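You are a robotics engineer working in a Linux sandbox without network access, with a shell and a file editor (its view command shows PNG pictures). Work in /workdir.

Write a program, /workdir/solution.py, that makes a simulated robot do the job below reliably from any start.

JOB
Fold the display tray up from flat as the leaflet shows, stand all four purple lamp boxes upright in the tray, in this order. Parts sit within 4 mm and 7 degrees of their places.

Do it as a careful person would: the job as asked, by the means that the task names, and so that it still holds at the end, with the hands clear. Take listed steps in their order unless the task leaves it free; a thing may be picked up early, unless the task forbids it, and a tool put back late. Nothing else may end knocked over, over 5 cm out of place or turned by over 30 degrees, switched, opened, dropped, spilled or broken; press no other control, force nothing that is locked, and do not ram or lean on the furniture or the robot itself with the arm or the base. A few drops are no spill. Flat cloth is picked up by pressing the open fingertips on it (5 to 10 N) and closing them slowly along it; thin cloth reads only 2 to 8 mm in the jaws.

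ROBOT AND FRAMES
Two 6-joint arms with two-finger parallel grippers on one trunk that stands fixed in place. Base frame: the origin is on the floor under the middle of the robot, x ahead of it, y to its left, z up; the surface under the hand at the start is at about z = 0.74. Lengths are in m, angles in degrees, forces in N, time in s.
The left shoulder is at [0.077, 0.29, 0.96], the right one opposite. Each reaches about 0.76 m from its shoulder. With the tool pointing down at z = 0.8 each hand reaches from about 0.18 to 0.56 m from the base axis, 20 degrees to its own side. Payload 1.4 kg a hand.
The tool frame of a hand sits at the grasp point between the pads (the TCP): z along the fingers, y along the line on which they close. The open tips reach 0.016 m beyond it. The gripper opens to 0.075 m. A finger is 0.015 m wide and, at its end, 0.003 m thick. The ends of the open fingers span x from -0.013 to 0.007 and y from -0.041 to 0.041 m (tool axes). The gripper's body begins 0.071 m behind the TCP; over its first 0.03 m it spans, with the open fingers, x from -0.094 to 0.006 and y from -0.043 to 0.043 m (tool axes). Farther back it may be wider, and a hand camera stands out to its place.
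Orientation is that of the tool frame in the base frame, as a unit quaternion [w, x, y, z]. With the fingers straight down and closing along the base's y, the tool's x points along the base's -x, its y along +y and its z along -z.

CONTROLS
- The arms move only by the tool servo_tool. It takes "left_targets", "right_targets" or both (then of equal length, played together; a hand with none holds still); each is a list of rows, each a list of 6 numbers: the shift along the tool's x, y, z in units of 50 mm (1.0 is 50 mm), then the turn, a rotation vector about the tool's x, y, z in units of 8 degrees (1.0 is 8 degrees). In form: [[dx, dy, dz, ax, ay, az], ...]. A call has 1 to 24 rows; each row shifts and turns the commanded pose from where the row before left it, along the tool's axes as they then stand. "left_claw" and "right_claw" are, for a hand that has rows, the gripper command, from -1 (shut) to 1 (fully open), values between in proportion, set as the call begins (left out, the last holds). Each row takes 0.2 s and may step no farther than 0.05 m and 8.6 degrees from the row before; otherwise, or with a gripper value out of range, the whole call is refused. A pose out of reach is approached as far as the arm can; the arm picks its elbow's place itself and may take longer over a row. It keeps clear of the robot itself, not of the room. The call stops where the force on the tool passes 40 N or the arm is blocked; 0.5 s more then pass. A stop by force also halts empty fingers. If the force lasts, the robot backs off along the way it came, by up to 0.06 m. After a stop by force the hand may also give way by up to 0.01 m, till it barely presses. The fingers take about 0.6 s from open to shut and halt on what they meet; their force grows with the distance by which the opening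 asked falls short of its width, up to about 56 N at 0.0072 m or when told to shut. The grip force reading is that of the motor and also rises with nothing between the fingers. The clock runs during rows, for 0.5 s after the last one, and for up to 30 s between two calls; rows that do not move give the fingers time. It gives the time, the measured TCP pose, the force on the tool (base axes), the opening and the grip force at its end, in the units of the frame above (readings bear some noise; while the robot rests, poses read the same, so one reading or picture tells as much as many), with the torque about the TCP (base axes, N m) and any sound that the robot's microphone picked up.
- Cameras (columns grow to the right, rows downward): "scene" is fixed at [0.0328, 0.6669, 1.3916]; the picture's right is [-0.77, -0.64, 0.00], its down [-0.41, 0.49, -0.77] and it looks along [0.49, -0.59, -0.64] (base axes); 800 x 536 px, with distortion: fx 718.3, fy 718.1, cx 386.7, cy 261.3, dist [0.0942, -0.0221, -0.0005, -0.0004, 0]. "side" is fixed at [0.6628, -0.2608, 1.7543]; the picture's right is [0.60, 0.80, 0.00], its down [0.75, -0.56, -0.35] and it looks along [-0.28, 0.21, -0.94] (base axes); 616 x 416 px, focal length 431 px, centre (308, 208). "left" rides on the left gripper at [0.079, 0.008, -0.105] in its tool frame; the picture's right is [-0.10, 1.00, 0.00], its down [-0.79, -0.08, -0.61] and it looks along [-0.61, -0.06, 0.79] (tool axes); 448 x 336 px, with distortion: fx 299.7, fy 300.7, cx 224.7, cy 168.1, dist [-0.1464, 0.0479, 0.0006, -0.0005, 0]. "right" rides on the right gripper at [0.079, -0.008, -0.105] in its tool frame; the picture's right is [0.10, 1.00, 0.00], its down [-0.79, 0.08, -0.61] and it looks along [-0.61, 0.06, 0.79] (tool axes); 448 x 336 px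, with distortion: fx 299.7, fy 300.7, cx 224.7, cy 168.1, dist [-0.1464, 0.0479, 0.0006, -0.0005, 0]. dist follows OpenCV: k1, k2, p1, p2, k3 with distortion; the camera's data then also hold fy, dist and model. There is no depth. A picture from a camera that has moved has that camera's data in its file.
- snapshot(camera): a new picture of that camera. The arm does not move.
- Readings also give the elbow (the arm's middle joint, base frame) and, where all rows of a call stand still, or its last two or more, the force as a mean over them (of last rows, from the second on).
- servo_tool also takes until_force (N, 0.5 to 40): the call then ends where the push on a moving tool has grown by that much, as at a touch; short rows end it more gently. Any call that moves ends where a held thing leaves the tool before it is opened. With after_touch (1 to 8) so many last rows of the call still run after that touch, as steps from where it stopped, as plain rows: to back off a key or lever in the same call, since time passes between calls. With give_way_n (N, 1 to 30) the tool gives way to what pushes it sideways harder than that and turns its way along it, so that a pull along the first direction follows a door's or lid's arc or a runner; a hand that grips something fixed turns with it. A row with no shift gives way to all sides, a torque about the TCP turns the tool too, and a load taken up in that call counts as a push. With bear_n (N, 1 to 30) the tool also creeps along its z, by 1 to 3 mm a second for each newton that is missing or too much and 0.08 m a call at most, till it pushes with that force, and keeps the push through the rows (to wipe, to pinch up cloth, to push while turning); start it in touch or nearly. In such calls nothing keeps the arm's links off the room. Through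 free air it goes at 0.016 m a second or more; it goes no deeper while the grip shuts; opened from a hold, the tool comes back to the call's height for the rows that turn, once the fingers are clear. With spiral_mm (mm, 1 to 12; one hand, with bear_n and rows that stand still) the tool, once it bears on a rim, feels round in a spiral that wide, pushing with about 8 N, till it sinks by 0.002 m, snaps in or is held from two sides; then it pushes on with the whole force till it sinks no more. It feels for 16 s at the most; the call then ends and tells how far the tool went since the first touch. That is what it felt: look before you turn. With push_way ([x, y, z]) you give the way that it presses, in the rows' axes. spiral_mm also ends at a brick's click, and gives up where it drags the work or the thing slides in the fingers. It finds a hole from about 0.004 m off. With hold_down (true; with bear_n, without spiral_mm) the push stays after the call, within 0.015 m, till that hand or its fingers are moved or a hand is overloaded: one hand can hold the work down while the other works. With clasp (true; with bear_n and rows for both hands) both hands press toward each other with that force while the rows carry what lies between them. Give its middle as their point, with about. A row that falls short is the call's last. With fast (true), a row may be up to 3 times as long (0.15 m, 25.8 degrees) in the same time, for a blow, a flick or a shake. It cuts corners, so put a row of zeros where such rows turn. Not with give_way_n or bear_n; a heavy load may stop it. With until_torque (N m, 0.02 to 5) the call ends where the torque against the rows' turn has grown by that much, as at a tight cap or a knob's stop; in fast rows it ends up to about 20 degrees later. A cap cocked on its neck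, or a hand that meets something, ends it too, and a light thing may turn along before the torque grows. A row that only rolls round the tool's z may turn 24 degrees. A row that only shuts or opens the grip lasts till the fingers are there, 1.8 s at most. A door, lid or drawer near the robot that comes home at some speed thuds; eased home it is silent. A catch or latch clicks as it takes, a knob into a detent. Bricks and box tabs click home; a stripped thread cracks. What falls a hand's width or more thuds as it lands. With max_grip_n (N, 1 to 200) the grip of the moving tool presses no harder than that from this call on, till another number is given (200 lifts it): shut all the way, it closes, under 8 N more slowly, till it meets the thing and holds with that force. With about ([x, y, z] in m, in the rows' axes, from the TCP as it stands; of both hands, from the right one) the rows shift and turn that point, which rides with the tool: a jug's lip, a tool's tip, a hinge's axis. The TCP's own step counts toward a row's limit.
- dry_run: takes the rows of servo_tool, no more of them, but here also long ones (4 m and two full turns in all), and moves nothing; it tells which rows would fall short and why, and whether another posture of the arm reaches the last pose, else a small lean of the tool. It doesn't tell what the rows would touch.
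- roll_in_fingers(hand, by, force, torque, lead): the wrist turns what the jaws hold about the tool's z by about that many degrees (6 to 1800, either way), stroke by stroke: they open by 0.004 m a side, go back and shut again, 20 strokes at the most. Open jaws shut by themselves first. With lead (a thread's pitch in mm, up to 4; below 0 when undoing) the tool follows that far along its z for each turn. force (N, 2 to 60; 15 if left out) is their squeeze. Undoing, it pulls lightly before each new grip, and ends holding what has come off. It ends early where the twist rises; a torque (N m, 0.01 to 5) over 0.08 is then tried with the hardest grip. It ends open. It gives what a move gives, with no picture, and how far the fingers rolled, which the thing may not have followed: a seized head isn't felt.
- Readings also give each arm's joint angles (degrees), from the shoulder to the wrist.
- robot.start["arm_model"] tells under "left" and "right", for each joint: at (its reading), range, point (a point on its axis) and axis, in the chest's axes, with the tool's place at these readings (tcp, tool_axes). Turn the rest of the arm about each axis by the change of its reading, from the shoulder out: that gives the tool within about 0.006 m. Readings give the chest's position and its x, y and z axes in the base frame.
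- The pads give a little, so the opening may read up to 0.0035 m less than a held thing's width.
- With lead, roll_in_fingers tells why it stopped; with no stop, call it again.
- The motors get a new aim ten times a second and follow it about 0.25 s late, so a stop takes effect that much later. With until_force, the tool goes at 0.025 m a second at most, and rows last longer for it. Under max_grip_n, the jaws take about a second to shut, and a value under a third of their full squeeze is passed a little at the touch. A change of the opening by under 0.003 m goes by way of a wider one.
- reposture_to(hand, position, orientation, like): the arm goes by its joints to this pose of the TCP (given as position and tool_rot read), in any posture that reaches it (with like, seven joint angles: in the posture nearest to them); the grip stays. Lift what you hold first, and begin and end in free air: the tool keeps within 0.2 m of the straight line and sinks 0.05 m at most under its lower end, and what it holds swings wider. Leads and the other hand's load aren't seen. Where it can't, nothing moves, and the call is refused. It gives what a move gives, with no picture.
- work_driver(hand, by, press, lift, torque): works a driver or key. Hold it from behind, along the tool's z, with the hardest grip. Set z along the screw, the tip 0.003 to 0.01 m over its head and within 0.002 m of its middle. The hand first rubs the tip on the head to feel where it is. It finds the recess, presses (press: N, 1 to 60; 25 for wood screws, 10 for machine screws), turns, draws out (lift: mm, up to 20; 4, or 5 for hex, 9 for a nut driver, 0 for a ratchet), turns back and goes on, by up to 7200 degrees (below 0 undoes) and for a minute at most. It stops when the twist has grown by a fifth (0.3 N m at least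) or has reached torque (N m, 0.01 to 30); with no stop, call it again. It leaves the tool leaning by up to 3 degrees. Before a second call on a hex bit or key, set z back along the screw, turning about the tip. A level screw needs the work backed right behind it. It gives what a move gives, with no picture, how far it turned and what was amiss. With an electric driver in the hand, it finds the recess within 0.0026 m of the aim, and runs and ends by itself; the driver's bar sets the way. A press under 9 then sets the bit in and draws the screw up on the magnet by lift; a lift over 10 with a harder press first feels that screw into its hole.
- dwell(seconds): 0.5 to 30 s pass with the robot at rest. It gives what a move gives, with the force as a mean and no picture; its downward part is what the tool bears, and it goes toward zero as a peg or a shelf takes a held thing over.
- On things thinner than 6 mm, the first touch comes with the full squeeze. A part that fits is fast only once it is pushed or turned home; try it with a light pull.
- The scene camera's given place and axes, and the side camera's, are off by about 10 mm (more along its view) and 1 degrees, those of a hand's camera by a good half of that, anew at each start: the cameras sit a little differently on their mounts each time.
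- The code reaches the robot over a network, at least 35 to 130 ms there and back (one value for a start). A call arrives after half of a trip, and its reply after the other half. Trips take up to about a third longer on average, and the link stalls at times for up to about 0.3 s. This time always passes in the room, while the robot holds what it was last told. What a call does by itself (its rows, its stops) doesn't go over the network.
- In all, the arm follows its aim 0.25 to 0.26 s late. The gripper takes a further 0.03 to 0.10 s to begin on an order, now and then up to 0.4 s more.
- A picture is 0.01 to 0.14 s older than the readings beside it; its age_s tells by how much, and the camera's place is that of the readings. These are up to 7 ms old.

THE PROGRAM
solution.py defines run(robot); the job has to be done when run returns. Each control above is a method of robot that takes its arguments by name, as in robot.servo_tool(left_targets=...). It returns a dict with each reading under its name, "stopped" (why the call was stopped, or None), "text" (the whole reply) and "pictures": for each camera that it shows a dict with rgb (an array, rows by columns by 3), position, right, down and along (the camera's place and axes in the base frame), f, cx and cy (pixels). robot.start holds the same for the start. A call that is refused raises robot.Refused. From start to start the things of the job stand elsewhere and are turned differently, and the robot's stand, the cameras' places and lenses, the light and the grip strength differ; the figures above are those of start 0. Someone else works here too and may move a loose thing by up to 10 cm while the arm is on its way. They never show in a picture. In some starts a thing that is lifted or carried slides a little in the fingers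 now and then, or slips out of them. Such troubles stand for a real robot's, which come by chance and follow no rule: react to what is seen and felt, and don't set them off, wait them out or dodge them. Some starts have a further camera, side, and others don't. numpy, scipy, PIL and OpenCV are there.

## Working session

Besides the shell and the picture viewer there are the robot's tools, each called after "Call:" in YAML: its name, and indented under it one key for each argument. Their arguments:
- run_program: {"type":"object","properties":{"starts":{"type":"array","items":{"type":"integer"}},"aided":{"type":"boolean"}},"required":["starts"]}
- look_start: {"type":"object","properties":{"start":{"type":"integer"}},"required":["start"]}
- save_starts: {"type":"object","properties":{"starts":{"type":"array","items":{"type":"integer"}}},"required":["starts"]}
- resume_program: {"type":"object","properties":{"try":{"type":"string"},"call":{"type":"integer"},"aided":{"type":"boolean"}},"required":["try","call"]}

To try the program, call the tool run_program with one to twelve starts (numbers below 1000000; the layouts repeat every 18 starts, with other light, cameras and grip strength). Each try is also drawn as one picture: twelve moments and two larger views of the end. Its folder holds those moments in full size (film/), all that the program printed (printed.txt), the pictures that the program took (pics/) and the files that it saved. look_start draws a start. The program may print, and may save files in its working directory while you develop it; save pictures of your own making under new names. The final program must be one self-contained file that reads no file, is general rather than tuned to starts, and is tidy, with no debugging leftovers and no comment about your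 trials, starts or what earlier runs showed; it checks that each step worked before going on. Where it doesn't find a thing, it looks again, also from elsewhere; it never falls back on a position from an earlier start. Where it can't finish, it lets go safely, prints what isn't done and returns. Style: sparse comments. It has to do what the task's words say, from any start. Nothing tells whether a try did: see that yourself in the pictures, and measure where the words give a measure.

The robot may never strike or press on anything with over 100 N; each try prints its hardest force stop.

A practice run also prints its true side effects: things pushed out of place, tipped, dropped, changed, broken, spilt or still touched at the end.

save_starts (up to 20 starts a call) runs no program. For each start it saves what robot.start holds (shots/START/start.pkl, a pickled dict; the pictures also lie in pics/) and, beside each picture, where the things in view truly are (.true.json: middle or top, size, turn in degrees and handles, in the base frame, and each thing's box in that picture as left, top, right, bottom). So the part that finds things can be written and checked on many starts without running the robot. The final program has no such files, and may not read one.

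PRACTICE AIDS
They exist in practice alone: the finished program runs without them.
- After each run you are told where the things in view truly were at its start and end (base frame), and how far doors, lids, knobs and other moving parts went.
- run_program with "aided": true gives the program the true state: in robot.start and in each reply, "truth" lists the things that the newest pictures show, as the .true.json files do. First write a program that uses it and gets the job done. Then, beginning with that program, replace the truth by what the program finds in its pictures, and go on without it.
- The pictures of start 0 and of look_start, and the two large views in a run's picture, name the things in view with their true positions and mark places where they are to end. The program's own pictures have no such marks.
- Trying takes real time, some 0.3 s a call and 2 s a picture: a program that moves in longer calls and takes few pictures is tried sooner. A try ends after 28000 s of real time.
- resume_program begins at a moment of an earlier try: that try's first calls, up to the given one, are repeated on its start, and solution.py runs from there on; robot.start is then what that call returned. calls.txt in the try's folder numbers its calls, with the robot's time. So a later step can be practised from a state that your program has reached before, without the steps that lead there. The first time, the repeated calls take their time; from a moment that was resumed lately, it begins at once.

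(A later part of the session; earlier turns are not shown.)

Call:
run_program:
  starts: [101,102,103,104,105,106,107,108,109,110,111,112]

```text
start 101: the program ran to its end; ended at 853 s after 480 calls; force stops 0; side effects: none; picture: runs/063_start101/film.png
truly, at the start (base frame, m): display tray middle [0.45, 0.052, 0.741], turned -109.0 degrees; purple lamp box middle [0.465, 0.368, 0.788], turned -140.0 degrees; purple lamp box middle [0.633, 0.226, 0.788], turned -148.0 degrees; purple lamp box middle [0.264, -0.213, 0.788], turned -7.0 degrees; purple lamp box middle [0.319, -0.366, 0.788], turned 17.0 degrees; display tray right front ear middle [0.336, -0.059, 0.741], turned to 0.0 degrees (shut 90.0, open 0.0); display tray left front ear middle [0.429, 0.21, 0.741], turned to 0.0 degrees (shut 90.0, open 0.0); display tray right inner wall middle [0.38, -0.148, 0.741], turned to -0.0 degrees (shut 90.0, open 0.0); display tray right wall top middle [0.39, -0.12, 0.741], turned to -0.0 degrees (shut 90.0, open 0.0); display tray front wall middle [0.381, 0.076, 0.741], turned to -0.0 degrees (shut 90.0, open 0.0); display tray right outer wall middle [0.4, -0.092, 0.741], turned to 0.0 degrees (shut 90.0, open 0.0); display tray left outer wall middle [0.5, 0.196, 0.741], turned to 0.0 degrees (shut 90.0, open 0.0); display tray left wall top middle [0.51, 0.224, 0.741], turned to -0.0 degrees (shut 90.0, open 0.0); display tray right back ear middle [0.471, -0.106, 0.741], turned to 0.0 degrees (shut 90.0, open 0.0); display tray left inner wall middle [0.519, 0.252, 0.741], turned to -0.0 degrees (shut 90.0, open 0.0); display tray left back ear middle [0.564, 0.163, 0.741], turned to 0.0 degrees (shut 90.0, open 0.0)
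truly, at the end (base frame, m): display tray middle [0.373, -0.014, 0.741], turned -85.0 degrees; purple lamp box middle [0.371, 0.015, 0.791], turned -176.0 degrees; purple lamp box middle [0.364, 0.075, 0.791], turned 95.0 degrees; purple lamp box middle [0.381, -0.103, 0.791], turned 95.0 degrees; purple lamp box middle [0.376, -0.048, 0.791], turned 95.0 degrees; display tray left wall top middle [0.362, 0.109, 0.795], turned to 89.9 degrees (shut 90.0, open 0.0); display tray right wall top middle [0.383, -0.136, 0.794], turned to 90.6 degrees (shut 90.0, open 0.0); display tray right front ear middle [0.357, -0.138, 0.766], turned to 90.0 degrees (shut 90.0, open 0.0); display tray left outer wall middle [0.362, 0.112, 0.768], turned to 89.5 degrees (shut 90.0, open 0.0); display tray left front ear middle [0.337, 0.107, 0.766], turned to 89.4 degrees (shut 90.0, open 0.0); display tray right outer wall middle [0.383, -0.139, 0.768], turned to 89.5 degrees (shut 90.0, open 0.0); display tray left inner wall middle [0.363, 0.105, 0.769], turned to 89.3 degrees (shut 90.0, open 0.0); display tray right inner wall middle [0.382, -0.132, 0.769], turned to 88.6 degrees (shut 90.0, open 0.0); display tray left back ear middle [0.388, 0.111, 0.766], turned to 89.8 degrees (shut 90.0, open 0.0); display tray right back ear middle [0.408, -0.133, 0.766], turned to 90.0 degrees (shut 90.0, open 0.0); display tray front wall middle [0.327, -0.017, 0.768], turned to 91.4 degrees (shut 90.0, open 0.0)
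truly, parts that move: display tray right front ear turns from 90 (shut) to 0 (open) degrees: 0 at the start, -14.1 to 167.9 on the way, 90 at the end; display tray left front ear turns from 90 (shut) to 0 (open) degrees: 0 at the start, -14.1 to 148.8 on the way, 89.4 at the end; display tray right inner wall turns from 90 (shut) to 0 (open) degrees: -0 at the start, -0 to 110.1 on the way, 88.6 at the end; display tray right wall top turns from 90 (shut) to 0 (open) degrees: -0 at the start, -0.1 to 97.8 on the way, 90.6 at the end; display tray front wall turns from 90 (shut) to 0 (open) degrees: -0 at the start, -0 to 143.2 on the way, 91.4 at the end; display tray right outer wall turns from 90 (shut) to 0 (open) degrees: 0 at the start, 0 to 90.7 on the way, 89.5 at the end; display tray left outer wall turns from 90 (shut) to 0 (open) degrees: 0 at the start, 0 to 90.8 on the way, 89.5 at the end; display tray left wall top turns from 90 (shut) to 0 (open) degrees: -0 at the start, -0 to 98.3 on the way, 89.9 at the end

start 102: the program ran to its end; ended at 857 s after 491 calls; force stops 0; side effects: none; picture: runs/063_start102/film.png
truly, at the start (base frame, m): display tray middle [0.434, -0.17, 0.741], turned -110.0 degrees; purple lamp box middle [0.433, 0.214, 0.788], turned 74.0 degrees; purple lamp box middle [0.613, 0.187, 0.788], turned -77.0 degrees; purple lamp box middle [0.265, -0.244, 0.788], turned -109.0 degrees; purple lamp box middle [0.598, -0.22, 0.788], turned 24.0 degrees; display tray front wall middle [0.365, -0.145, 0.741], turned to -0.0 degrees (shut 90.0, open 0.0); display tray right front ear middle [0.317, -0.279, 0.741], turned to 0.0 degrees (shut 90.0, open 0.0); display tray right outer wall middle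 [0.381, -0.313, 0.741], turned to 0.0 degrees (shut 90.0, open 0.0); display tray left front ear middle [0.416, -0.012, 0.741], turned to 0.0 degrees (shut 90.0, open 0.0); display tray right wall top middle [0.37, -0.341, 0.741], turned to -0.0 degrees (shut 90.0, open 0.0); display tray back wall middle [0.502, -0.196, 0.741], turned to -0.0 degrees (shut 90.0, open 0.0); display tray right inner wall middle [0.36, -0.369, 0.741], turned to -0.0 degrees (shut 90.0, open 0.0); display tray left outer wall middle [0.487, -0.027, 0.741], turned to 0.0 degrees (shut 90.0, open 0.0); display tray right back ear middle [0.451, -0.329, 0.741], turned to 0.0 degrees (shut 90.0, open 0.0); display tray left wall top middle [0.497, 0.001, 0.741], turned to -0.0 degrees (shut 90.0, open 0.0); display tray left back ear middle [0.55, -0.062, 0.741], turned to 0.0 degrees (shut 90.0, open 0.0)
truly, at the end (base frame, m): display tray middle [0.351, -0.002, 0.741], turned -90.0 degrees; purple lamp box middle [0.348, 0.03, 0.791], turned 0.0 degrees; purple lamp box middle [0.35, 0.085, 0.791], turned -180.0 degrees; purple lamp box middle [0.349, -0.092, 0.791], turned -90.0 degrees; purple lamp box middle [0.349, -0.035, 0.791], turned 1.0 degrees; display tray right wall top middle [0.352, -0.125, 0.794], turned to 91.2 degrees (shut 90.0, open 0.0); display tray left wall top middle [0.349, 0.121, 0.794], turned to 91.3 degrees (shut 90.0, open 0.0); display tray right front ear middle [0.326, -0.125, 0.766], turned to 89.8 degrees (shut 90.0, open 0.0); display tray right outer wall middle [0.352, -0.128, 0.768], turned to 89.5 degrees (shut 90.0, open 0.0); display tray right inner wall middle [0.352, -0.121, 0.769], turned to 88.0 degrees (shut 90.0, open 0.0); display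 tray left front ear middle [0.324, 0.12, 0.766], turned to 89.5 degrees (shut 90.0, open 0.0); display tray left outer wall middle [0.349, 0.124, 0.768], turned to 89.5 degrees (shut 90.0, open 0.0); display tray right back ear middle [0.378, -0.124, 0.766], turned to 89.8 degrees (shut 90.0, open 0.0); display tray left inner wall middle [0.35, 0.117, 0.769], turned to 87.9 degrees (shut 90.0, open 0.0); display tray left back ear middle [0.375, 0.121, 0.766], turned to 89.4 degrees (shut 90.0, open 0.0); display tray front wall middle [0.305, -0.002, 0.768], turned to 91.4 degrees (shut 90.0, open 0.0)
truly, parts that move: display tray front wall turns from 90 (shut) to 0 (open) degrees: -0 at the start, -0 to 144.4 on the way, 91.4 at the end; display tray right front ear turns from 90 (shut) to 0 (open) degrees: 0 at the start, -17.7 to 169.5 on the way, 89.8 at the end; display tray right outer wall turns from 90 (shut) to 0 (open) degrees: 0 at the start, 0 to 90.7 on the way, 89.5 at the end; display tray left front ear turns from 90 (shut) to 0 (open) degrees: 0 at the start, -17.7 to 156.8 on the way, 89.5 at the end; display tray right wall top turns from 90 (shut) to 0 (open) degrees: -0 at the start, -0 to 98.1 on the way, 91.2 at the end; display tray back wall turns from 90 (shut) to 0 (open) degrees: -0 at the start, -0 to 132.9 on the way, 91.4 at the end; display tray right inner wall turns from 90 (shut) to 0 (open) degrees: -0 at the start, -0.1 to 101.9 on the way, 88 at the end; display tray left outer wall turns from 90 (shut) to 0 (open) degrees: 0 at the start, 0 to 90.6 on the way, 89.5 at the end

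start 103: the program ran to its end; ended at 889 s after 482 calls; force stops 0; side effects: none; picture: runs/063_start103/film.png
truly, at the start (base frame, m): display tray middle [0.457, -0.028, 0.741], turned -87.0 degrees; purple lamp box middle [0.603, 0.226, 0.788], turned 28.0 degrees; purple lamp box middle [0.534, 0.383, 0.788], turned -4.0 degrees; purple lamp box middle [0.338, -0.356, 0.788], turned 146.0 degrees; purple lamp box middle [0.614, -0.165, 0.788], turned -142.0 degrees; display tray right front ear middle [0.392, -0.174, 0.741], turned to 0.0 degrees (shut 90.0, open 0.0); display tray right outer wall middle [0.464, -0.181, 0.741], turned to 0.0 degrees (shut 90.0, open 0.0); display tray right wall top middle [0.465, -0.21, 0.741], turned to -0.0 degrees (shut 90.0, open 0.0); display tray front wall middle [0.383, -0.032, 0.741], turned to -0.0 degrees (shut 90.0, open 0.0); display tray right inner wall middle [0.467, -0.239, 0.741], turned to -0.0 degrees (shut 90.0, open 0.0); display tray right back ear middle [0.535, -0.167, 0.741], turned to 0.0 degrees (shut 90.0, open 0.0); display tray back wall middle [0.53, -0.025, 0.741], turned to -0.0 degrees (shut 90.0, open 0.0); display tray left front ear middle [0.378, 0.11, 0.741], turned to 0.0 degrees (shut 90.0, open 0.0); display tray left outer wall middle [0.449, 0.124, 0.741], turned to 0.0 degrees (shut 90.0, open 0.0); display tray left back ear middle [0.521, 0.117, 0.741], turned to 0.0 degrees (shut 90.0, open 0.0); display tray left wall top middle [0.448, 0.154, 0.741], turned to -0.0 degrees (shut 90.0, open 0.0)
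truly, at the end (base frame, m): display tray middle [0.4, -0.007, 0.741], turned -88.0 degrees; purple lamp box middle [0.396, 0.081, 0.791], turned -87.0 degrees; purple lamp box middle [0.395, 0.026, 0.791], turned 2.0 degrees; purple lamp box middle [0.4, -0.037, 0.791], turned -178.0 degrees; purple lamp box middle [0.4, -0.096, 0.791], turned -176.0 degrees; display tray left wall top middle [0.395, 0.115, 0.795], turned to 89.7 degrees (shut 90.0, open 0.0); display tray right wall top middle [0.404, -0.13, 0.794], turned to 90.5 degrees (shut 90.0, open 0.0); display tray left front ear middle [0.369, 0.114, 0.766], turned to 90.0 degrees (shut 90.0, open 0.0); display tray right front ear middle [0.378, -0.131, 0.766], turned to 89.8 degrees (shut 90.0, open 0.0); display tray left outer wall middle [0.395, 0.119, 0.768], turned to 89.5 degrees (shut 90.0, open 0.0); display tray right outer wall middle [0.404, -0.133, 0.768], turned to 89.5 degrees (shut 90.0, open 0.0); display tray left inner wall middle [0.395, 0.111, 0.769], turned to 89.5 degrees (shut 90.0, open 0.0); display tray right inner wall middle [0.404, -0.126, 0.769], turned to 88.7 degrees (shut 90.0, open 0.0); display tray left back ear middle [0.421, 0.116, 0.766], turned to 90.0 degrees (shut 90.0, open 0.0); display tray right back ear middle [0.43, -0.129, 0.766], turned to 89.8 degrees (shut 90.0, open 0.0); display tray front wall middle [0.354, -0.009, 0.768], turned to 91.4 degrees (shut 90.0, open 0.0)
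truly, parts that move: display tray right front ear turns from 90 (shut) to 0 (open) degrees: 0 at the start, -14.3 to 165.8 on the way, 89.8 at the end; display tray right outer wall turns from 90 (shut) to 0 (open) degrees: 0 at the start, 0 to 90.8 on the way, 89.5 at the end; display tray right wall top turns from 90 (shut) to 0 (open) degrees: -0 at the start, -0 to 98.2 on the way, 90.5 at the end; display tray front wall turns from 90 (shut) to 0 (open) degrees: -0 at the start, -0 to 143.3 on the way, 91.4 at the end; display tray right inner wall turns from 90 (shut) to 0 (open) degrees: -0 at the start, -0 to 111.5 on the way, 88.7 at the end; display tray right back ear turns from 90 (shut) to 0 (open) degrees: 0 at the start, 0 to 162.6 on the way, 89.8 at the end; display tray back wall turns from 90 (shut) to 0 (open) degrees: -0 at the start, -0 to 132.6 on the way, 91.4 at the end; display tray left front ear turns from 90 (shut) to 0 (open) degrees: 0 at the start, -14.3 to 166.8 on the way, 90 at the end

start 104: the program ran to its end; ended at 819 s after 448 calls; force stops 0; side effects: none; picture: runs/063_start104/film.png
truly, at the start (base frame, m): display tray middle [0.448, 0.009, 0.741], turned -82.0 degrees; purple lamp box middle [0.368, 0.335, 0.788], turned -58.0 degrees; purple lamp box middle [0.492, 0.457, 0.788], turned -49.0 degrees; purple lamp box middle [0.254, -0.219, 0.788], turned -87.0 degrees; purple lamp box middle [0.563, -0.341, 0.788], turned 0.0 degrees; display tray left inner wall middle [0.418, 0.218, 0.741], turned to -0.0 degrees (shut 90.0, open 0.0); display tray left wall top middle [0.422, 0.189, 0.741], turned to -0.0 degrees (shut 90.0, open 0.0); display tray left outer wall middle [0.426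, 0.16, 0.741], turned to 0.0 degrees (shut 90.0, open 0.0); display tray left front ear middle [0.357, 0.139, 0.741], turned to 0.0 degrees (shut 90.0, open 0.0); display tray left back ear middle [0.498, 0.16, 0.741], turned to 0.0 degrees (shut 90.0, open 0.0); display tray front wall middle [0.376, -0.002, 0.741], turned to -0.0 degrees (shut 90.0, open 0.0); display tray right front ear middle [0.398, -0.142, 0.741], turned to 0.0 degrees (shut 90.0, open 0.0); display tray back wall middle [0.52, 0.019, 0.741], turned to -0.0 degrees (shut 90.0, open 0.0); display tray right outer wall middle [0.47, -0.142, 0.741], turned to 0.0 degrees (shut 90.0, open 0.0); display tray right wall top middle [0.474, -0.172, 0.741], turned to -0.0 degrees (shut 90.0, open 0.0); display tray right inner wall middle [0.478, -0.2, 0.741], turned to -0.0 degrees (shut 90.0, open 0.0)
truly, at the end (base frame, m): display tray middle [0.345, -0.014, 0.741], turned -90.0 degrees; purple lamp box middle [0.343, 0.074, 0.791], turned -91.0 degrees; purple lamp box middle [0.345, 0.017, 0.791], turned -91.0 degrees; purple lamp box middle [0.345, -0.05, 0.791], turned 1.0 degrees; purple lamp box middle [0.347, -0.104, 0.791], turned 90.0 degrees; display tray right wall top middle [0.345, -0.137, 0.795], turned to 90.2 degrees (shut 90.0, open 0.0); display tray right outer wall middle [0.345, -0.14, 0.768], turned to 89.5 degrees (shut 90.0, open 0.0); display tray right inner wall middle [0.345, -0.133, 0.769], turned to 89.0 degrees (shut 90.0, open 0.0); display tray left wall top middle [0.345, 0.108, 0.795], turned to 89.7 degrees (shut 90.0, open 0.0); display tray right back ear middle [0.371, -0.137, 0.766], turned to 90.0 degrees (shut 90.0, open 0.0); display tray left outer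 wall middle [0.345, 0.112, 0.768], turned to 89.5 degrees (shut 90.0, open 0.0); display tray left front ear middle [0.319, 0.108, 0.766], turned to 90.0 degrees (shut 90.0, open 0.0); display tray left inner wall middle [0.345, 0.104, 0.769], turned to 89.5 degrees (shut 90.0, open 0.0); display tray left back ear middle [0.371, 0.108, 0.766], turned to 90.0 degrees (shut 90.0, open 0.0); display tray front wall middle [0.299, -0.014, 0.768], turned to 91.4 degrees (shut 90.0, open 0.0); display tray back wall middle [0.391, -0.014, 0.768], turned to 91.4 degrees (shut 90.0, open 0.0)
truly, parts that move: display tray left inner wall turns from 90 (shut) to 0 (open) degrees: -0 at the start, -0.1 to 111.7 on the way, 89.5 at the end; display tray left wall top turns from 90 (shut) to 0 (open) degrees: -0 at the start, -0 to 97.7 on the way, 89.7 at the end; display tray left outer wall turns from 90 (shut) to 0 (open) degrees: 0 at the start, 0 to 90.8 on the way, 89.5 at the end; display tray left front ear turns from 90 (shut) to 0 (open) degrees: 0 at the start, -14.3 to 163.4 on the way, 90 at the end; display tray left back ear turns from 90 (shut) to 0 (open) degrees: 0 at the start, -0.8 to 161.6 on the way, 90 at the end; display tray front wall turns from 90 (shut) to 0 (open) degrees: -0 at the start, -0 to 143.4 on the way, 91.4 at the end; display tray right front ear turns from 90 (shut) to 0 (open) degrees: 0 at the start, -14.3 to 164.1 on the way, 90 at the end; display tray back wall turns from 90 (shut) to 0 (open) degrees: -0 at the start, -0 to 134.9 on the way, 91.4 at the end

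start 105: the program ran to its end; ended at 198 s after 105 calls; force stops 1, the hardest at 40 N; side effects: none; picture: runs/063_start105/film.png
truly, at the start (base frame, m): display tray middle [0.363, -0.128, 0.741], turned -84.0 degrees; purple lamp box middle [0.495, 0.204, 0.788], turned 86.0 degrees; purple lamp box middle [0.42, 0.282, 0.788], turned 172.0 degrees; purple lamp box middle [0.61, -0.486, 0.788], turned -166.0 degrees; purple lamp box middle [0.282, -0.524, 0.788], turned 2.0 degrees; display tray right front ear middle [0.306, -0.277, 0.741], turned to 0.0 degrees (shut 90.0, open 0.0); display tray right outer wall middle [0.378, -0.28, 0.741], turned to 0.0 degrees (shut 90.0, open 0.0); display tray right wall top middle [0.381, -0.31, 0.741], turned to -0.0 degrees (shut 90.0, open 0.0); display tray right inner wall middle [0.384, -0.339, 0.741], turned to -0.0 degrees (shut 90.0, open 0.0); display tray front wall middle [0.29, -0.135, 0.741], turned to -0.0 degrees (shut 90.0, open 0.0); display tray right back ear middle [0.448, -0.263, 0.741], turned to 0.0 degrees (shut 90.0, open 0.0); display tray back wall middle [0.436, -0.121, 0.741], turned to -0.0 degrees (shut 90.0, open 0.0); display tray left front ear middle [0.278, 0.006, 0.741], turned to 0.0 degrees (shut 90.0, open 0.0); display tray left outer wall middle [0.348, 0.024, 0.741], turned to 0.0 degrees (shut 90.0, open 0.0); display tray left back ear middle [0.42, 0.02, 0.741], turned to 0.0 degrees (shut 90.0, open 0.0); display tray left wall top middle [0.345, 0.053, 0.741], turned to -0.0 degrees (shut 90.0, open 0.0)
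truly, at the end (base frame, m): display tray middle [0.364, -0.005, 0.742], turned -70.0 degrees; purple lamp box middle [0.5, 0.206, 0.767], turned 94.0 degrees; purple lamp box middle [0.552, 0.304, 0.788], turned 180.0 degrees; purple lamp box middle [0.61, -0.486, 0.788], turned -166.0 degrees; purple lamp box middle [0.282, -0.524, 0.788], turned 2.0 degrees; display tray left inner wall middle [0.293, 0.194, 0.742], turned to 0.4 degrees (shut 90.0, open 0.0); display tray left wall top middle [0.303, 0.167, 0.742], turned to -0.3 degrees (shut 90.0, open 0.0); display tray right front ear middle [0.344, -0.163, 0.742], turned to 0.1 degrees (shut 90.0, open 0.0); display tray left outer wall middle [0.313, 0.138, 0.742], turned to 0.0 degrees (shut 90.0, open 0.0); display tray right inner wall middle [0.434, -0.204, 0.742], turned to 0.0 degrees (shut 90.0, open 0.0); display tray left back ear middle [0.383, 0.153, 0.742], turned to 0.1 degrees (shut 90.0, open 0.0); display tray right wall top middle [0.425, -0.177, 0.742], turned to 0.1 degrees (shut 90.0, open 0.0); display tray right outer wall middle [0.415, -0.149, 0.741], turned to -0.0 degrees (shut 90.0, open 0.0); display tray left front ear middle [0.249, 0.105, 0.742], turned to 0.0 degrees (shut 90.0, open 0.0); display tray right back ear middle [0.479, -0.115, 0.742], turned to 0.0 degrees (shut 90.0, open 0.0); display tray front wall middle [0.295, -0.03, 0.742], turned to 0.1 degrees (shut 90.0, open 0.0)
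truly, parts that move: display tray right front ear turns from 90 (shut) to 0 (open) degrees: 0 at the start, 0 to 0.1 on the way, 0.1 at the end; display tray right outer wall turns from 90 (shut) to 0 (open) degrees: 0 at the start, 0 to 0 on the way, -0 at the end; display tray right wall top turns from 90 (shut) to 0 (open) degrees: -0 at the start, -0 to 0.1 on the way, 0.1 at the end; display tray right inner wall turns from 90 (shut) to 0 (open) degrees: -0 at the start, -0 to -0 on the way, 0 at the end; display tray front wall turns from 90 (shut) to 0 (open) degrees: -0 at the start, -0 to 0.1 on the way, 0.1 at the end; display tray right back ear turns from 90 (shut) to 0 (open) degrees: 0 at the start, -0.1 to 0.1 on the way, 0 at the end; display tray back wall turns from 90 (shut) to 0 (open) degrees: -0 at the start, -0 to 0.2 on the way, 0.2 at the end; display tray left front ear turns from 90 (shut) to 0 (open) degrees: 0 at the start, 0 to 0 on the way, 0 at the end
Stopped while raising the front wall: the tray won't slide to where the hands can work on it. Not done: raising the front wall, raising the back wall, turning in the ears, locking the end walls, squaring the walls, standing the boxes in the tray.

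start 106: the program ran to its end; ended at 836 s after 465 calls; force stops 0; side effects: none; picture: runs/063_start106/film.png
truly, at the start (base frame, m): display tray middle [0.356, 0.003, 0.741], turned -100.0 degrees; purple lamp box middle [0.556, 0.165, 0.788], turned 80.0 degrees; purple lamp box middle [0.503, 0.361, 0.788], turned -171.0 degrees; purple lamp box middle [0.546, -0.193, 0.788], turned -86.0 degrees; purple lamp box middle [0.536, -0.336, 0.788], turned -127.0 degrees; display tray left front ear middle [0.309, 0.155, 0.741], turned to 0.0 degrees (shut 90.0, open 0.0); display tray left outer wall middle [0.382, 0.153, 0.741], turned to 0.0 degrees (shut 90.0, open 0.0); display tray left wall top middle [0.387, 0.183, 0.741], turned to -0.0 degrees (shut 90.0, open 0.0); display tray left inner wall middle [0.392, 0.211, 0.741], turned to -0.0 degrees (shut 90.0, open 0.0); display tray front wall middle [0.284, 0.015, 0.741], turned to -0.0 degrees (shut 90.0, open 0.0); display tray left back ear middle [0.45, 0.131, 0.741], turned to 0.0 degrees (shut 90.0, open 0.0); display tray back wall middle [0.428, -0.01, 0.741], turned to -0.0 degrees (shut 90.0, open 0.0); display tray right inner wall middle [0.32, -0.206, 0.741], turned to -0.0 degrees (shut 90.0, open 0.0); display tray right front ear middle [0.262, -0.126, 0.741], turned to 0.0 degrees (shut 90.0, open 0.0); display tray right wall top middle [0.325, -0.177, 0.741], turned to -0.0 degrees (shut 90.0, open 0.0); display tray right outer wall middle [0.33, -0.148, 0.741], turned to 0.0 degrees (shut 90.0, open 0.0)
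truly, at the end (base frame, m): display tray middle [0.38, -0.016, 0.741], turned -88.0 degrees; purple lamp box middle [0.377, 0.072, 0.791], turned 3.0 degrees; purple lamp box middle [0.378, 0.018, 0.791], turned 93.0 degrees; purple lamp box middle [0.38, -0.046, 0.791], turned 2.0 degrees; purple lamp box middle [0.383, -0.105, 0.791], turned -88.0 degrees; display tray right wall top middle [0.385, -0.138, 0.795], turned to 89.9 degrees (shut 90.0, open 0.0); display tray left wall top middle [0.375, 0.107, 0.795], turned to 89.8 degrees (shut 90.0, open 0.0); display tray right front ear middle [0.359, -0.139, 0.766], turned to 90.0 degrees (shut 90.0, open 0.0); display tray right outer wall middle [0.385, -0.142, 0.768], turned to 89.5 degrees (shut 90.0, open 0.0); display tray left front ear middle [0.349, 0.106, 0.766], turned to 90.0 degrees (shut 90.0, open 0.0); display tray left outer wall middle [0.375, 0.11, 0.768], turned to 89.5 degrees (shut 90.0, open 0.0); display tray right inner wall middle [0.385, -0.134, 0.769], turned to 89.3 degrees (shut 90.0, open 0.0); display tray left inner wall middle [0.375, 0.103, 0.769], turned to 89.4 degrees (shut 90.0, open 0.0); display tray left back ear middle [0.401, 0.108, 0.766], turned to 90.0 degrees (shut 90.0, open 0.0); display tray right back ear middle [0.411, -0.137, 0.766], turned to 90.0 degrees (shut 90.0, open 0.0); display tray front wall middle [0.334, -0.018, 0.768], turned to 91.4 degrees (shut 90.0, open 0.0)
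truly, parts that move: display tray left front ear turns from 90 (shut) to 0 (open) degrees: 0 at the start, -14.4 to 167.4 on the way, 90 at the end; display tray left outer wall turns from 90 (shut) to 0 (open) degrees: 0 at the start, 0 to 90.8 on the way, 89.5 at the end; display tray left wall top turns from 90 (shut) to 0 (open) degrees: -0 at the start, -0 to 97.4 on the way, 89.8 at the end; display tray left inner wall turns from 90 (shut) to 0 (open) degrees: -0 at the start, -0.1 to 111.9 on the way, 89.4 at the end; display tray front wall turns from 90 (shut) to 0 (open) degrees: -0 at the start, -0 to 143.4 on the way, 91.4 at the end; display tray left back ear turns from 90 (shut) to 0 (open) degrees: 0 at the start, -0.2 to 162.3 on the way, 90 at the end; display tray back wall turns from 90 (shut) to 0 (open) degrees: -0 at the start, -0 to 133.9 on the way, 91.4 at the end; display tray right inner wall turns from 90 (shut) to 0 (open) degrees: -0 at the start, -0 to 112.5 on the way, 89.3 at the end

start 107: the program ran to its end; ended at 832 s after 461 calls; force stops 0; side effects: none; picture: runs/063_start107/film.png
truly, at the start (base frame, m): display tray middle [0.376, -0.001, 0.741], turned -93.0 degrees; purple lamp box middle [0.528, 0.413, 0.788], turned 162.0 degrees; purple lamp box middle [0.399, 0.424, 0.788], turned 149.0 degrees; purple lamp box middle [0.563, -0.213, 0.788], turned -125.0 degrees; purple lamp box middle [0.601, -0.044, 0.788], turned 166.0 degrees; display tray left front ear middle [0.313, 0.145, 0.741], turned to 0.0 degrees (shut 90.0, open 0.0); display tray left wall top middle [0.386, 0.181, 0.741], turned to -0.0 degrees (shut 90.0, open 0.0); display tray left outer wall middle [0.385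, 0.152, 0.741], turned to 0.0 degrees (shut 90.0, open 0.0); display tray left inner wall middle [0.388, 0.21, 0.741], turned to -0.0 degrees (shut 90.0, open 0.0); display tray right inner wall middle [0.365, -0.212, 0.741], turned to -0.0 degrees (shut 90.0, open 0.0); display tray front wall middle [0.303, 0.003, 0.741], turned to -0.0 degrees (shut 90.0, open 0.0); display tray left back ear middle [0.455, 0.138, 0.741], turned to 0.0 degrees (shut 90.0, open 0.0); display tray right wall top middle [0.366, -0.183, 0.741], turned to -0.0 degrees (shut 90.0, open 0.0); display tray right outer wall middle [0.368, -0.153, 0.741], turned to 0.0 degrees (shut 90.0, open 0.0); display tray right front ear middle [0.297, -0.139, 0.741], turned to 0.0 degrees (shut 90.0, open 0.0); display tray back wall middle [0.449, -0.005, 0.741], turned to -0.0 degrees (shut 90.0, open 0.0)
truly, at the end (base frame, m): display tray middle [0.354, -0.002, 0.741], turned -88.0 degrees; purple lamp box middle [0.351, 0.087, 0.791], turned 91.0 degrees; purple lamp box middle [0.354, 0.029, 0.791], turned 92.0 degrees; purple lamp box middle [0.355, -0.037, 0.791], turned 1.0 degrees; purple lamp box middle [0.356, -0.091, 0.791], turned -179.0 degrees; display tray right wall top middle [0.358, -0.125, 0.795], turned to 90.2 degrees (shut 90.0, open 0.0); display tray left wall top middle [0.351, 0.12, 0.795], turned to 90.2 degrees (shut 90.0, open 0.0); display tray right front ear middle [0.332, -0.125, 0.766], turned to 90.0 degrees (shut 90.0, open 0.0); display tray right outer wall middle [0.358, -0.128, 0.768], turned to 89.5 degrees (shut 90.0, open 0.0); display tray right inner wall middle [0.358, -0.121, 0.769], turned to 89.0 degrees (shut 90.0, open 0.0); display tray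 left front ear middle [0.325, 0.119, 0.766], turned to 90.0 degrees (shut 90.0, open 0.0); display tray left outer wall middle [0.351, 0.124, 0.768], turned to 89.5 degrees (shut 90.0, open 0.0); display tray left inner wall middle [0.351, 0.117, 0.769], turned to 89.0 degrees (shut 90.0, open 0.0); display tray right back ear middle [0.384, -0.124, 0.766], turned to 90.0 degrees (shut 90.0, open 0.0); display tray left back ear middle [0.377, 0.121, 0.766], turned to 89.4 degrees (shut 90.0, open 0.0); display tray front wall middle [0.308, -0.003, 0.768], turned to 91.4 degrees (shut 90.0, open 0.0)
truly, parts that move: display tray left front ear turns from 90 (shut) to 0 (open) degrees: 0 at the start, -14.8 to 169 on the way, 90 at the end; display tray left wall top turns from 90 (shut) to 0 (open) degrees: -0 at the start, -0 to 97.7 on the way, 90.2 at the end; display tray left outer wall turns from 90 (shut) to 0 (open) degrees: 0 at the start, -0.1 to 90.6 on the way, 89.5 at the end; display tray left inner wall turns from 90 (shut) to 0 (open) degrees: -0 at the start, -0 to 112.4 on the way, 89 at the end; display tray right inner wall turns from 90 (shut) to 0 (open) degrees: -0 at the start, -0.1 to 112 on the way, 89 at the end; display tray front wall turns from 90 (shut) to 0 (open) degrees: -0 at the start, -0 to 143.6 on the way, 91.4 at the end; display tray left back ear turns from 90 (shut) to 0 (open) degrees: 0 at the start, -0.2 to 152.1 on the way, 89.4 at the end; display tray right wall top turns from 90 (shut) to 0 (open) degrees: -0 at the start, -0 to 97.8 on the way, 90.2 at the end

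start 108: the program ran to its end; ended at 915 s after 502 calls; force stops 0; side effects: none; picture: runs/063_start108/film.png
truly, at the start (base frame, m): display tray middle [0.508, -0.009, 0.741], turned -76.0 degrees; purple lamp box middle [0.39, 0.394, 0.788], turned 158.0 degrees; purple lamp box middle [0.54, 0.366, 0.788], turned -86.0 degrees; purple lamp box middle [0.357, -0.145, 0.788], turned -62.0 degrees; purple lamp box middle [0.511, -0.41, 0.788], turned -73.0 degrees; display tray left front ear middle [0.403, 0.111, 0.741], turned to 0.0 degrees (shut 90.0, open 0.0); display tray left inner wall middle [0.455, 0.196, 0.741], turned to -0.0 degrees (shut 90.0, open 0.0); display tray left wall top middle [0.462, 0.168, 0.741], turned to -0.0 degrees (shut 90.0, open 0.0); display tray left outer wall middle [0.47, 0.139, 0.741], turned to 0.0 degrees (shut 90.0, open 0.0); display tray front wall middle [0.437, -0.027, 0.741], turned to -0.0 degrees (shut 90.0, open 0.0); display tray right front ear middle [0.474, -0.165, 0.741], turned to 0.0 degrees (shut 90.0, open 0.0); display tray left back ear middle [0.542, 0.146, 0.741], turned to 0.0 degrees (shut 90.0, open 0.0); display tray right outer wall middle [0.545, -0.157, 0.741], turned to 0.0 degrees (shut 90.0, open 0.0); display tray right wall top middle [0.553, -0.186, 0.741], turned to -0.0 degrees (shut 90.0, open 0.0); display tray right inner wall middle [0.56, -0.214, 0.741], turned to -0.0 degrees (shut 90.0, open 0.0); display tray back wall middle [0.578, 0.009, 0.741], turned to -0.0 degrees (shut 90.0, open 0.0)
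truly, at the end (base frame, m): display tray middle [0.384, 0.009, 0.741], turned -85.0 degrees; purple lamp box middle [0.378, 0.043, 0.791], turned 95.0 degrees; purple lamp box middle [0.374, 0.098, 0.791], turned -85.0 degrees; purple lamp box middle [0.391, -0.08, 0.791], turned 5.0 degrees; purple lamp box middle [0.387, -0.02, 0.791], turned -85.0 degrees; display tray right wall top middle [0.393, -0.113, 0.795], turned to 89.9 degrees (shut 90.0, open 0.0); display tray left wall top middle [0.374, 0.131, 0.794], turned to 91.0 degrees (shut 90.0, open 0.0); display tray right outer wall middle [0.394, -0.117, 0.768], turned to 89.5 degrees (shut 90.0, open 0.0); display tray left front ear middle [0.348, 0.129, 0.766], turned to 90.0 degrees (shut 90.0, open 0.0); display tray right inner wall middle [0.393, -0.109, 0.769], turned to 89.3 degrees (shut 90.0, open 0.0); display tray left outer wall middle [0.374, 0.135, 0.768], turned to 89.5 degrees (shut 90.0, open 0.0); display tray left inner wall middle [0.374, 0.128, 0.769], turned to 88.2 degrees (shut 90.0, open 0.0); display tray right back ear middle [0.419, -0.111, 0.766], turned to 90.0 degrees (shut 90.0, open 0.0); display tray left back ear middle [0.4, 0.133, 0.766], turned to 89.4 degrees (shut 90.0, open 0.0); display tray front wall middle [0.338, 0.005, 0.768], turned to 91.4 degrees (shut 90.0, open 0.0); display tray back wall middle [0.429, 0.013, 0.768], turned to 91.4 degrees (shut 90.0, open 0.0)
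truly, parts that move: display tray left front ear turns from 90 (shut) to 0 (open) degrees: 0 at the start, -13.9 to 163.2 on the way, 90 at the end; display tray left inner wall turns from 90 (shut) to 0 (open) degrees: -0 at the start, -0 to 111.5 on the way, 88.2 at the end; display tray left wall top turns from 90 (shut) to 0 (open) degrees: -0 at the start, -0.1 to 97.7 on the way, 91 at the end; display tray left outer wall turns from 90 (shut) to 0 (open) degrees: 0 at the start, 0 to 90.6 on the way, 89.5 at the end; display tray front wall turns from 90 (shut) to 0 (open) degrees: -0 at the start, -0 to 143.2 on the way, 91.4 at the end; display tray right front ear turns from 90 (shut) to 0 (open) degrees: 0 at the start, -13.9 to 169.2 on the way, 90 at the end; display tray left back ear turns from 90 (shut) to 0 (open) degrees: 0 at the start, -0.5 to 153.4 on the way, 89.4 at the end; display tray right outer wall turns from 90 (shut) to 0 (open) degrees: 0 at the start, 0 to 90.9 on the way, 89.5 at the end

start 109: the program ran to its end; ended at 880 s after 515 calls; force stops 0; side effects: none; picture: runs/063_start109/film.png
truly, at the start (base frame, m): display tray middle [0.39, -0.09, 0.741], turned -101.0 degrees; purple lamp box middle [0.215, 0.101, 0.788], turned 90.0 degrees; purple lamp box middle [0.215, 0.018, 0.788], turned -77.0 degrees; purple lamp box middle [0.477, -0.409, 0.788], turned -13.0 degrees; purple lamp box middle [0.383, -0.457, 0.788], turned 89.0 degrees; display tray front wall middle [0.318, -0.077, 0.741], turned to -0.0 degrees (shut 90.0, open 0.0); display tray left front ear middle [0.346, 0.063, 0.741], turned to 0.0 degrees (shut 90.0, open 0.0); display tray left outer wall middle [0.418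, 0.06, 0.741], turned to 0.0 degrees (shut 90.0, open 0.0); display tray left wall top middle [0.423, 0.089, 0.741], turned to -0.0 degrees (shut 90.0, open 0.0); display tray right front ear middle [0.294, -0.217, 0.741], turned to 0.0 degrees (shut 90.0, open 0.0); display tray right inner wall middle [0.351, -0.298, 0.741], turned to -0.0 degrees (shut 90.0, open 0.0); display tray right wall top middle [0.357, -0.27, 0.741], turned to -0.0 degrees (shut 90.0, open 0.0); display tray left inner wall middle [0.429, 0.117, 0.741], turned to -0.0 degrees (shut 90.0, open 0.0); display tray right outer wall middle [0.362, -0.24, 0.741], turned to 0.0 degrees (shut 90.0, open 0.0); display tray back wall middle [0.462, -0.104, 0.741], turned to -0.0 degrees (shut 90.0, open 0.0); display tray left back ear middle [0.486, 0.037, 0.741], turned to 0.0 degrees (shut 90.0, open 0.0)
truly, at the end (base frame, m): display tray middle [0.373, 0.008, 0.741], turned -88.0 degrees; purple lamp box middle [0.372, 0.097, 0.791], turned 3.0 degrees; purple lamp box middle [0.376, 0.03, 0.791], turned -87.0 degrees; purple lamp box middle [0.378, -0.082, 0.791], turned 92.0 degrees; purple lamp box middle [0.376, -0.027, 0.791], turned 93.0 degrees; display tray left wall top middle [0.368, 0.13, 0.795], turned to 90.2 degrees (shut 90.0, open 0.0); display tray right wall top middle [0.378, -0.115, 0.794], turned to 91.4 degrees (shut 90.0, open 0.0); display tray left front ear middle [0.342, 0.129, 0.766], turned to 90.0 degrees (shut 90.0, open 0.0); display tray left outer wall middle [0.368, 0.133, 0.768], turned to 89.5 degrees (shut 90.0, open 0.0); display tray right outer wall middle [0.378, -0.118, 0.768], turned to 89.5 degrees (shut 90.0, open 0.0); display tray left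 inner wall middle [0.369, 0.126, 0.769], turned to 89.0 degrees (shut 90.0, open 0.0); display tray right inner wall middle [0.378, -0.111, 0.769], turned to 87.8 degrees (shut 90.0, open 0.0); display tray left back ear middle [0.394, 0.131, 0.766], turned to 90.0 degrees (shut 90.0, open 0.0); display tray right back ear middle [0.404, -0.114, 0.766], turned to 90.0 degrees (shut 90.0, open 0.0); display tray front wall middle [0.328, 0.006, 0.768], turned to 91.4 degrees (shut 90.0, open 0.0); display tray back wall middle [0.419, 0.009, 0.768], turned to 91.4 degrees (shut 90.0, open 0.0)
truly, parts that move: display tray front wall turns from 90 (shut) to 0 (open) degrees: -0 at the start, -0 to 142.7 on the way, 91.4 at the end; display tray left front ear turns from 90 (shut) to 0 (open) degrees: 0 at the start, -13.1 to 161.7 on the way, 90 at the end; display tray left outer wall turns from 90 (shut) to 0 (open) degrees: 0 at the start, 0 to 90.8 on the way, 89.5 at the end; display tray left wall top turns from 90 (shut) to 0 (open) degrees: -0 at the start, -0.1 to 98 on the way, 90.2 at the end; display tray right front ear turns from 90 (shut) to 0 (open) degrees: 0 at the start, -13.1 to 160.6 on the way, 90 at the end; display tray right inner wall turns from 90 (shut) to 0 (open) degrees: -0 at the start, -0.1 to 112 on the way, 87.8 at the end; display tray right wall top turns from 90 (shut) to 0 (open) degrees: -0 at the start, -0 to 97.7 on the way, 91.4 at the end; display tray left inner wall turns from 90 (shut) to 0 (open) degrees: -0 at the start, -0 to 111.4 on the way, 89 at the end

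start 110: the program ran to its end; ended at 846 s after 479 calls; force stops 0; side effects: none; picture: runs/063_start110/film.png
truly, at the start (base frame, m): display tray middle [0.488, -0.172, 0.741], turned 128.0 degrees; purple lamp box middle [0.476, 0.083, 0.788], turned -166.0 degrees; purple lamp box middle [0.622, 0.052, 0.788], turned 146.0 degrees; purple lamp box middle [0.521, -0.464, 0.788], turned 158.0 degrees; purple lamp box middle [0.426, -0.365, 0.788], turned 27.0 degrees; display tray back wall middle [0.43, -0.216, 0.741], turned to -0.0 degrees (shut 90.0, open 0.0); display tray right back ear middle [0.344, -0.103, 0.741], turned to 0.0 degrees (shut 90.0, open 0.0); display tray right outer wall middle [0.395, -0.051, 0.741], turned to 0.0 degrees (shut 90.0, open 0.0); display tray left back ear middle [0.518, -0.328, 0.741], turned to 0.0 degrees (shut 90.0, open 0.0); display tray right wall top middle [0.376, -0.027, 0.741], turned to -0.0 degrees (shut 90.0, open 0.0); display tray right inner wall middle [0.359, -0.004, 0.741], turned to -0.0 degrees (shut 90.0, open 0.0); display tray front wall middle [0.546, -0.127, 0.741], turned to -0.0 degrees (shut 90.0, open 0.0); display tray left outer wall middle [0.581, -0.293, 0.741], turned to 0.0 degrees (shut 90.0, open 0.0); display tray right front ear middle [0.457, -0.015, 0.741], turned to 0.0 degrees (shut 90.0, open 0.0); display tray left wall top middle [0.599, -0.316, 0.741], turned to -0.0 degrees (shut 90.0, open 0.0); display tray left inner wall middle [0.616, -0.339, 0.741], turned to -0.0 degrees (shut 90.0, open 0.0)
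truly, at the end (base frame, m): display tray middle [0.383, -0.009, 0.741], turned 97.0 degrees; purple lamp box middle [0.378, 0.025, 0.791], turned 98.0 degrees; purple lamp box middle [0.37, 0.079, 0.791], turned 98.0 degrees; purple lamp box middle [0.387, -0.042, 0.791], turned -173.0 degrees; purple lamp box middle [0.394, -0.098, 0.791], turned 98.0 degrees; display tray left wall top middle [0.399, -0.131, 0.795], turned to 90.0 degrees (shut 90.0, open 0.0); display tray left back ear middle [0.374, -0.134, 0.766], turned to 90.0 degrees (shut 90.0, open 0.0); display tray left outer wall middle [0.4, -0.134, 0.768], turned to 89.5 degrees (shut 90.0, open 0.0); display tray right wall top middle [0.367, 0.112, 0.795], turned to 89.8 degrees (shut 90.0, open 0.0); display tray left inner wall middle [0.399, -0.127, 0.769], turned to 89.3 degrees (shut 90.0, open 0.0); display tray right outer wall middle [0.367, 0.115, 0.768], turned to 89.5 degrees (shut 90.0, open 0.0); display tray right back ear middle [0.342, 0.109, 0.766], turned to 90.0 degrees (shut 90.0, open 0.0); display tray left front ear middle [0.425, -0.127, 0.766], turned to 90.0 degrees (shut 90.0, open 0.0); display tray right inner wall middle [0.368, 0.108, 0.769], turned to 89.4 degrees (shut 90.0, open 0.0); display tray right front ear middle [0.393, 0.115, 0.766], turned to 90.0 degrees (shut 90.0, open 0.0); display tray back wall middle [0.338, -0.015, 0.768], turned to 91.4 degrees (shut 90.0, open 0.0)
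truly, parts that move: display tray back wall turns from 90 (shut) to 0 (open) degrees: -0 at the start, -0 to 142.7 on the way, 91.4 at the end; display tray right back ear turns from 90 (shut) to 0 (open) degrees: 0 at the start, -13 to 157.9 on the way, 90 at the end; display tray right outer wall turns from 90 (shut) to 0 (open) degrees: 0 at the start, 0 to 90.8 on the way, 89.5 at the end; display tray left back ear turns from 90 (shut) to 0 (open) degrees: 0 at the start, -13 to 169.3 on the way, 90 at the end; display tray right wall top turns from 90 (shut) to 0 (open) degrees: -0 at the start, -0.1 to 97.1 on the way, 89.8 at the end; display tray right inner wall turns from 90 (shut) to 0 (open) degrees: -0 at the start, -0.1 to 112.3 on the way, 89.4 at the end; display tray front wall turns from 90 (shut) to 0 (open) degrees: -0 at the start, -0 to 134.6 on the way, 91.4 at the end; display tray left outer wall turns from 90 (shut) to 0 (open) degrees: 0 at the start, 0 to 90.9 on the way, 89.5 at the end

start 111: the program ran to its end; ended at 859 s after 465 calls; force stops 0; side effects: none; picture: runs/063_start111/film.png
truly, at the start (base frame, m): display tray middle [0.527, 0.013, 0.741], turned -91.0 degrees; purple lamp box middle [0.359, -0.014, 0.788], turned 91.0 degrees; purple lamp box middle [0.393, 0.18, 0.788], turned -11.0 degrees; purple lamp box middle [0.411, -0.383, 0.788], turned -106.0 degrees; purple lamp box middle [0.388, -0.235, 0.788], turned -24.0 degrees; display tray right front ear middle [0.452, -0.127, 0.741], turned to 0.0 degrees (shut 90.0, open 0.0); display tray right inner wall middle [0.522, -0.198, 0.741], turned to -0.0 degrees (shut 90.0, open 0.0); display tray right wall top middle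 [0.523, -0.169, 0.741], turned to -0.0 degrees (shut 90.0, open 0.0); display tray right outer wall middle [0.523, -0.139, 0.741], turned to 0.0 degrees (shut 90.0, open 0.0); display tray left front ear middle [0.459, 0.157, 0.741], turned to 0.0 degrees (shut 90.0, open 0.0); display tray right back ear middle [0.595, -0.131, 0.741], turned to 0.0 degrees (shut 90.0, open 0.0); display tray front wall middle [0.454, 0.015, 0.741], turned to -0.0 degrees (shut 90.0, open 0.0); display tray left outer wall middle [0.53, 0.166, 0.741], turned to 0.0 degrees (shut 90.0, open 0.0); display tray left wall top middle [0.531, 0.196, 0.741], turned to -0.0 degrees (shut 90.0, open 0.0); display tray left inner wall middle [0.532, 0.225, 0.741], turned to -0.0 degrees (shut 90.0, open 0.0); display tray back wall middle [0.6, 0.012, 0.741], turned to -0.0 degrees (shut 90.0, open 0.0)
truly, at the end (base frame, m): display tray middle [0.4, -0.013, 0.741], turned -90.0 degrees; purple lamp box middle [0.403, 0.009, 0.791], turned 90.0 degrees; purple lamp box middle [0.399, 0.069, 0.791], turned -90.0 degrees; purple lamp box middle [0.399, -0.048, 0.791], turned -89.0 degrees; purple lamp box middle [0.402, -0.103, 0.791], turned 90.0 degrees; display tray right wall top middle [0.401, -0.136, 0.795], turned to 90.2 degrees (shut 90.0, open 0.0); display tray right front ear middle [0.375, -0.136, 0.766], turned to 89.8 degrees (shut 90.0, open 0.0); display tray left wall top middle [0.4, 0.109, 0.795], turned to 90.3 degrees (shut 90.0, open 0.0); display tray right outer wall middle [0.401, -0.139, 0.768], turned to 89.5 degrees (shut 90.0, open 0.0); display tray right inner wall middle [0.401, -0.132, 0.769], turned to 89.0 degrees (shut 90.0, open 0.0); display tray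 left front ear middle [0.374, 0.109, 0.766], turned to 89.6 degrees (shut 90.0, open 0.0); display tray left outer wall middle [0.4, 0.113, 0.768], turned to 89.5 degrees (shut 90.0, open 0.0); display tray right back ear middle [0.427, -0.136, 0.766], turned to 89.5 degrees (shut 90.0, open 0.0); display tray left inner wall middle [0.4, 0.106, 0.769], turned to 88.9 degrees (shut 90.0, open 0.0); display tray left back ear middle [0.426, 0.109, 0.766], turned to 89.6 degrees (shut 90.0, open 0.0); display tray front wall middle [0.354, -0.014, 0.768], turned to 91.4 degrees (shut 90.0, open 0.0)
truly, parts that move: display tray right front ear turns from 90 (shut) to 0 (open) degrees: 0 at the start, -12.7 to 167.6 on the way, 89.8 at the end; display tray right inner wall turns from 90 (shut) to 0 (open) degrees: -0 at the start, -0 to 111.6 on the way, 89 at the end; display tray right wall top turns from 90 (shut) to 0 (open) degrees: -0 at the start, -0.1 to 97.2 on the way, 90.2 at the end; display tray right outer wall turns from 90 (shut) to 0 (open) degrees: 0 at the start, 0 to 90.6 on the way, 89.5 at the end; display tray left front ear turns from 90 (shut) to 0 (open) degrees: 0 at the start, -12.7 to 160.6 on the way, 89.6 at the end; display tray right back ear turns from 90 (shut) to 0 (open) degrees: 0 at the start, -0.1 to 154.2 on the way, 89.5 at the end; display tray front wall turns from 90 (shut) to 0 (open) degrees: -0 at the start, -0 to 142.6 on the way, 91.4 at the end; display tray left outer wall turns from 90 (shut) to 0 (open) degrees: 0 at the start, 0 to 90.9 on the way, 89.5 at the end

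start 112: the program ran to its end; ended at 806 s after 427 calls; force stops 1, the hardest at 40 N; side effects: none; picture: runs/063_start112/film.png
truly, at the start (base frame, m): display tray middle [0.45, -0.003, 0.741], turned -73.0 degrees; purple lamp box middle [0.436, 0.366, 0.788], turned -159.0 degrees; purple lamp box middle [0.635, 0.286, 0.788], turned -118.0 degrees; purple lamp box middle [0.603, -0.319, 0.788], turned 151.0 degrees; purple lamp box middle [0.347, -0.261, 0.788], turned -51.0 degrees; display tray front wall middle [0.38, -0.024, 0.741], turned to -0.0 degrees (shut 90.0, open 0.0); display tray right front ear middle [0.424, -0.16, 0.741], turned to 0.0 degrees (shut 90.0, open 0.0); display tray right outer wall middle [0.495, -0.149, 0.741], turned to 0.0 degrees (shut 90.0, open 0.0); display tray right wall top middle [0.504, -0.177, 0.741], turned to -0.0 degrees (shut 90.0, open 0.0); display tray right inner wall middle [0.512, -0.205, 0.741], turned to -0.0 degrees (shut 90.0, open 0.0); display tray left front ear middle [0.34, 0.112, 0.741], turned to 0.0 degrees (shut 90.0, open 0.0); display tray right back ear middle [0.561, -0.118, 0.741], turned to 0.0 degrees (shut 90.0, open 0.0); display tray back wall middle [0.52, 0.019, 0.741], turned to -0.0 degrees (shut 90.0, open 0.0); display tray left outer wall middle [0.406, 0.143, 0.741], turned to 0.0 degrees (shut 90.0, open 0.0); display tray left wall top middle [0.397, 0.172, 0.741], turned to -0.0 degrees (shut 90.0, open 0.0); display tray left back ear middle [0.477, 0.154, 0.741], turned to 0.0 degrees (shut 90.0, open 0.0)
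truly, at the end (base frame, m): display tray middle [0.386, -0.01, 0.741], turned -87.0 degrees; purple lamp box middle [0.386, 0.024, 0.791], turned 93.0 degrees; purple lamp box middle [0.383, 0.08, 0.791], turned -177.0 degrees; purple lamp box middle [0.391, -0.098, 0.791], turned -87.0 degrees; purple lamp box middle [0.389, -0.039, 0.791], turned 4.0 degrees; display tray right wall top middle [0.392, -0.132, 0.795], turned to 90.5 degrees (shut 90.0, open 0.0); display tray right front ear middle [0.367, -0.133, 0.766], turned to 89.9 degrees (shut 90.0, open 0.0); display tray left wall top middle [0.379, 0.113, 0.795], turned to 89.5 degrees (shut 90.0, open 0.0); display tray right outer wall middle [0.393, -0.136, 0.768], turned to 89.5 degrees (shut 90.0, open 0.0); display tray right inner wall middle [0.392, -0.128, 0.769], turned to 88.8 degrees (shut 90.0, open 0.0); display tray left front ear middle [0.353, 0.111, 0.766], turned to 90.0 degrees (shut 90.0, open 0.0); display tray left outer wall middle [0.379, 0.116, 0.768], turned to 89.5 degrees (shut 90.0, open 0.0); display tray right back ear middle [0.418, -0.131, 0.766], turned to 89.9 degrees (shut 90.0, open 0.0); display tray left inner wall middle [0.379, 0.109, 0.769], turned to 89.8 degrees (shut 90.0, open 0.0); display tray left back ear middle [0.405, 0.114, 0.766], turned to 90.0 degrees (shut 90.0, open 0.0); display tray front wall middle [0.34, -0.012, 0.768], turned to 91.4 degrees (shut 90.0, open 0.0)
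truly, parts that move: display tray front wall turns from 90 (shut) to 0 (open) degrees: -0 at the start, -0 to 142.8 on the way, 91.4 at the end; display tray right front ear turns from 90 (shut) to 0 (open) degrees: 0 at the start, -13.1 to 168.2 on the way, 89.9 at the end; display tray right outer wall turns from 90 (shut) to 0 (open) degrees: 0 at the start, 0 to 90.8 on the way, 89.5 at the end; display tray right wall top turns from 90 (shut) to 0 (open) degrees: -0 at the start, -0 to 97.5 on the way, 90.5 at the end; display tray right inner wall turns from 90 (shut) to 0 (open) degrees: -0 at the start, -0 to 111.8 on the way, 88.8 at the end; display tray left front ear turns from 90 (shut) to 0 (open) degrees: 0 at the start, -13.1 to 167.5 on the way, 90 at the end; display tray right back ear turns from 90 (shut) to 0 (open) degrees: 0 at the start, -1.4 to 161.8 on the way, 89.9 at the end; display tray back wall turns from 90 (shut) to 0 (open) degrees: -0 at the start, -0 to 135.5 on the way, 91.4 at the end
```

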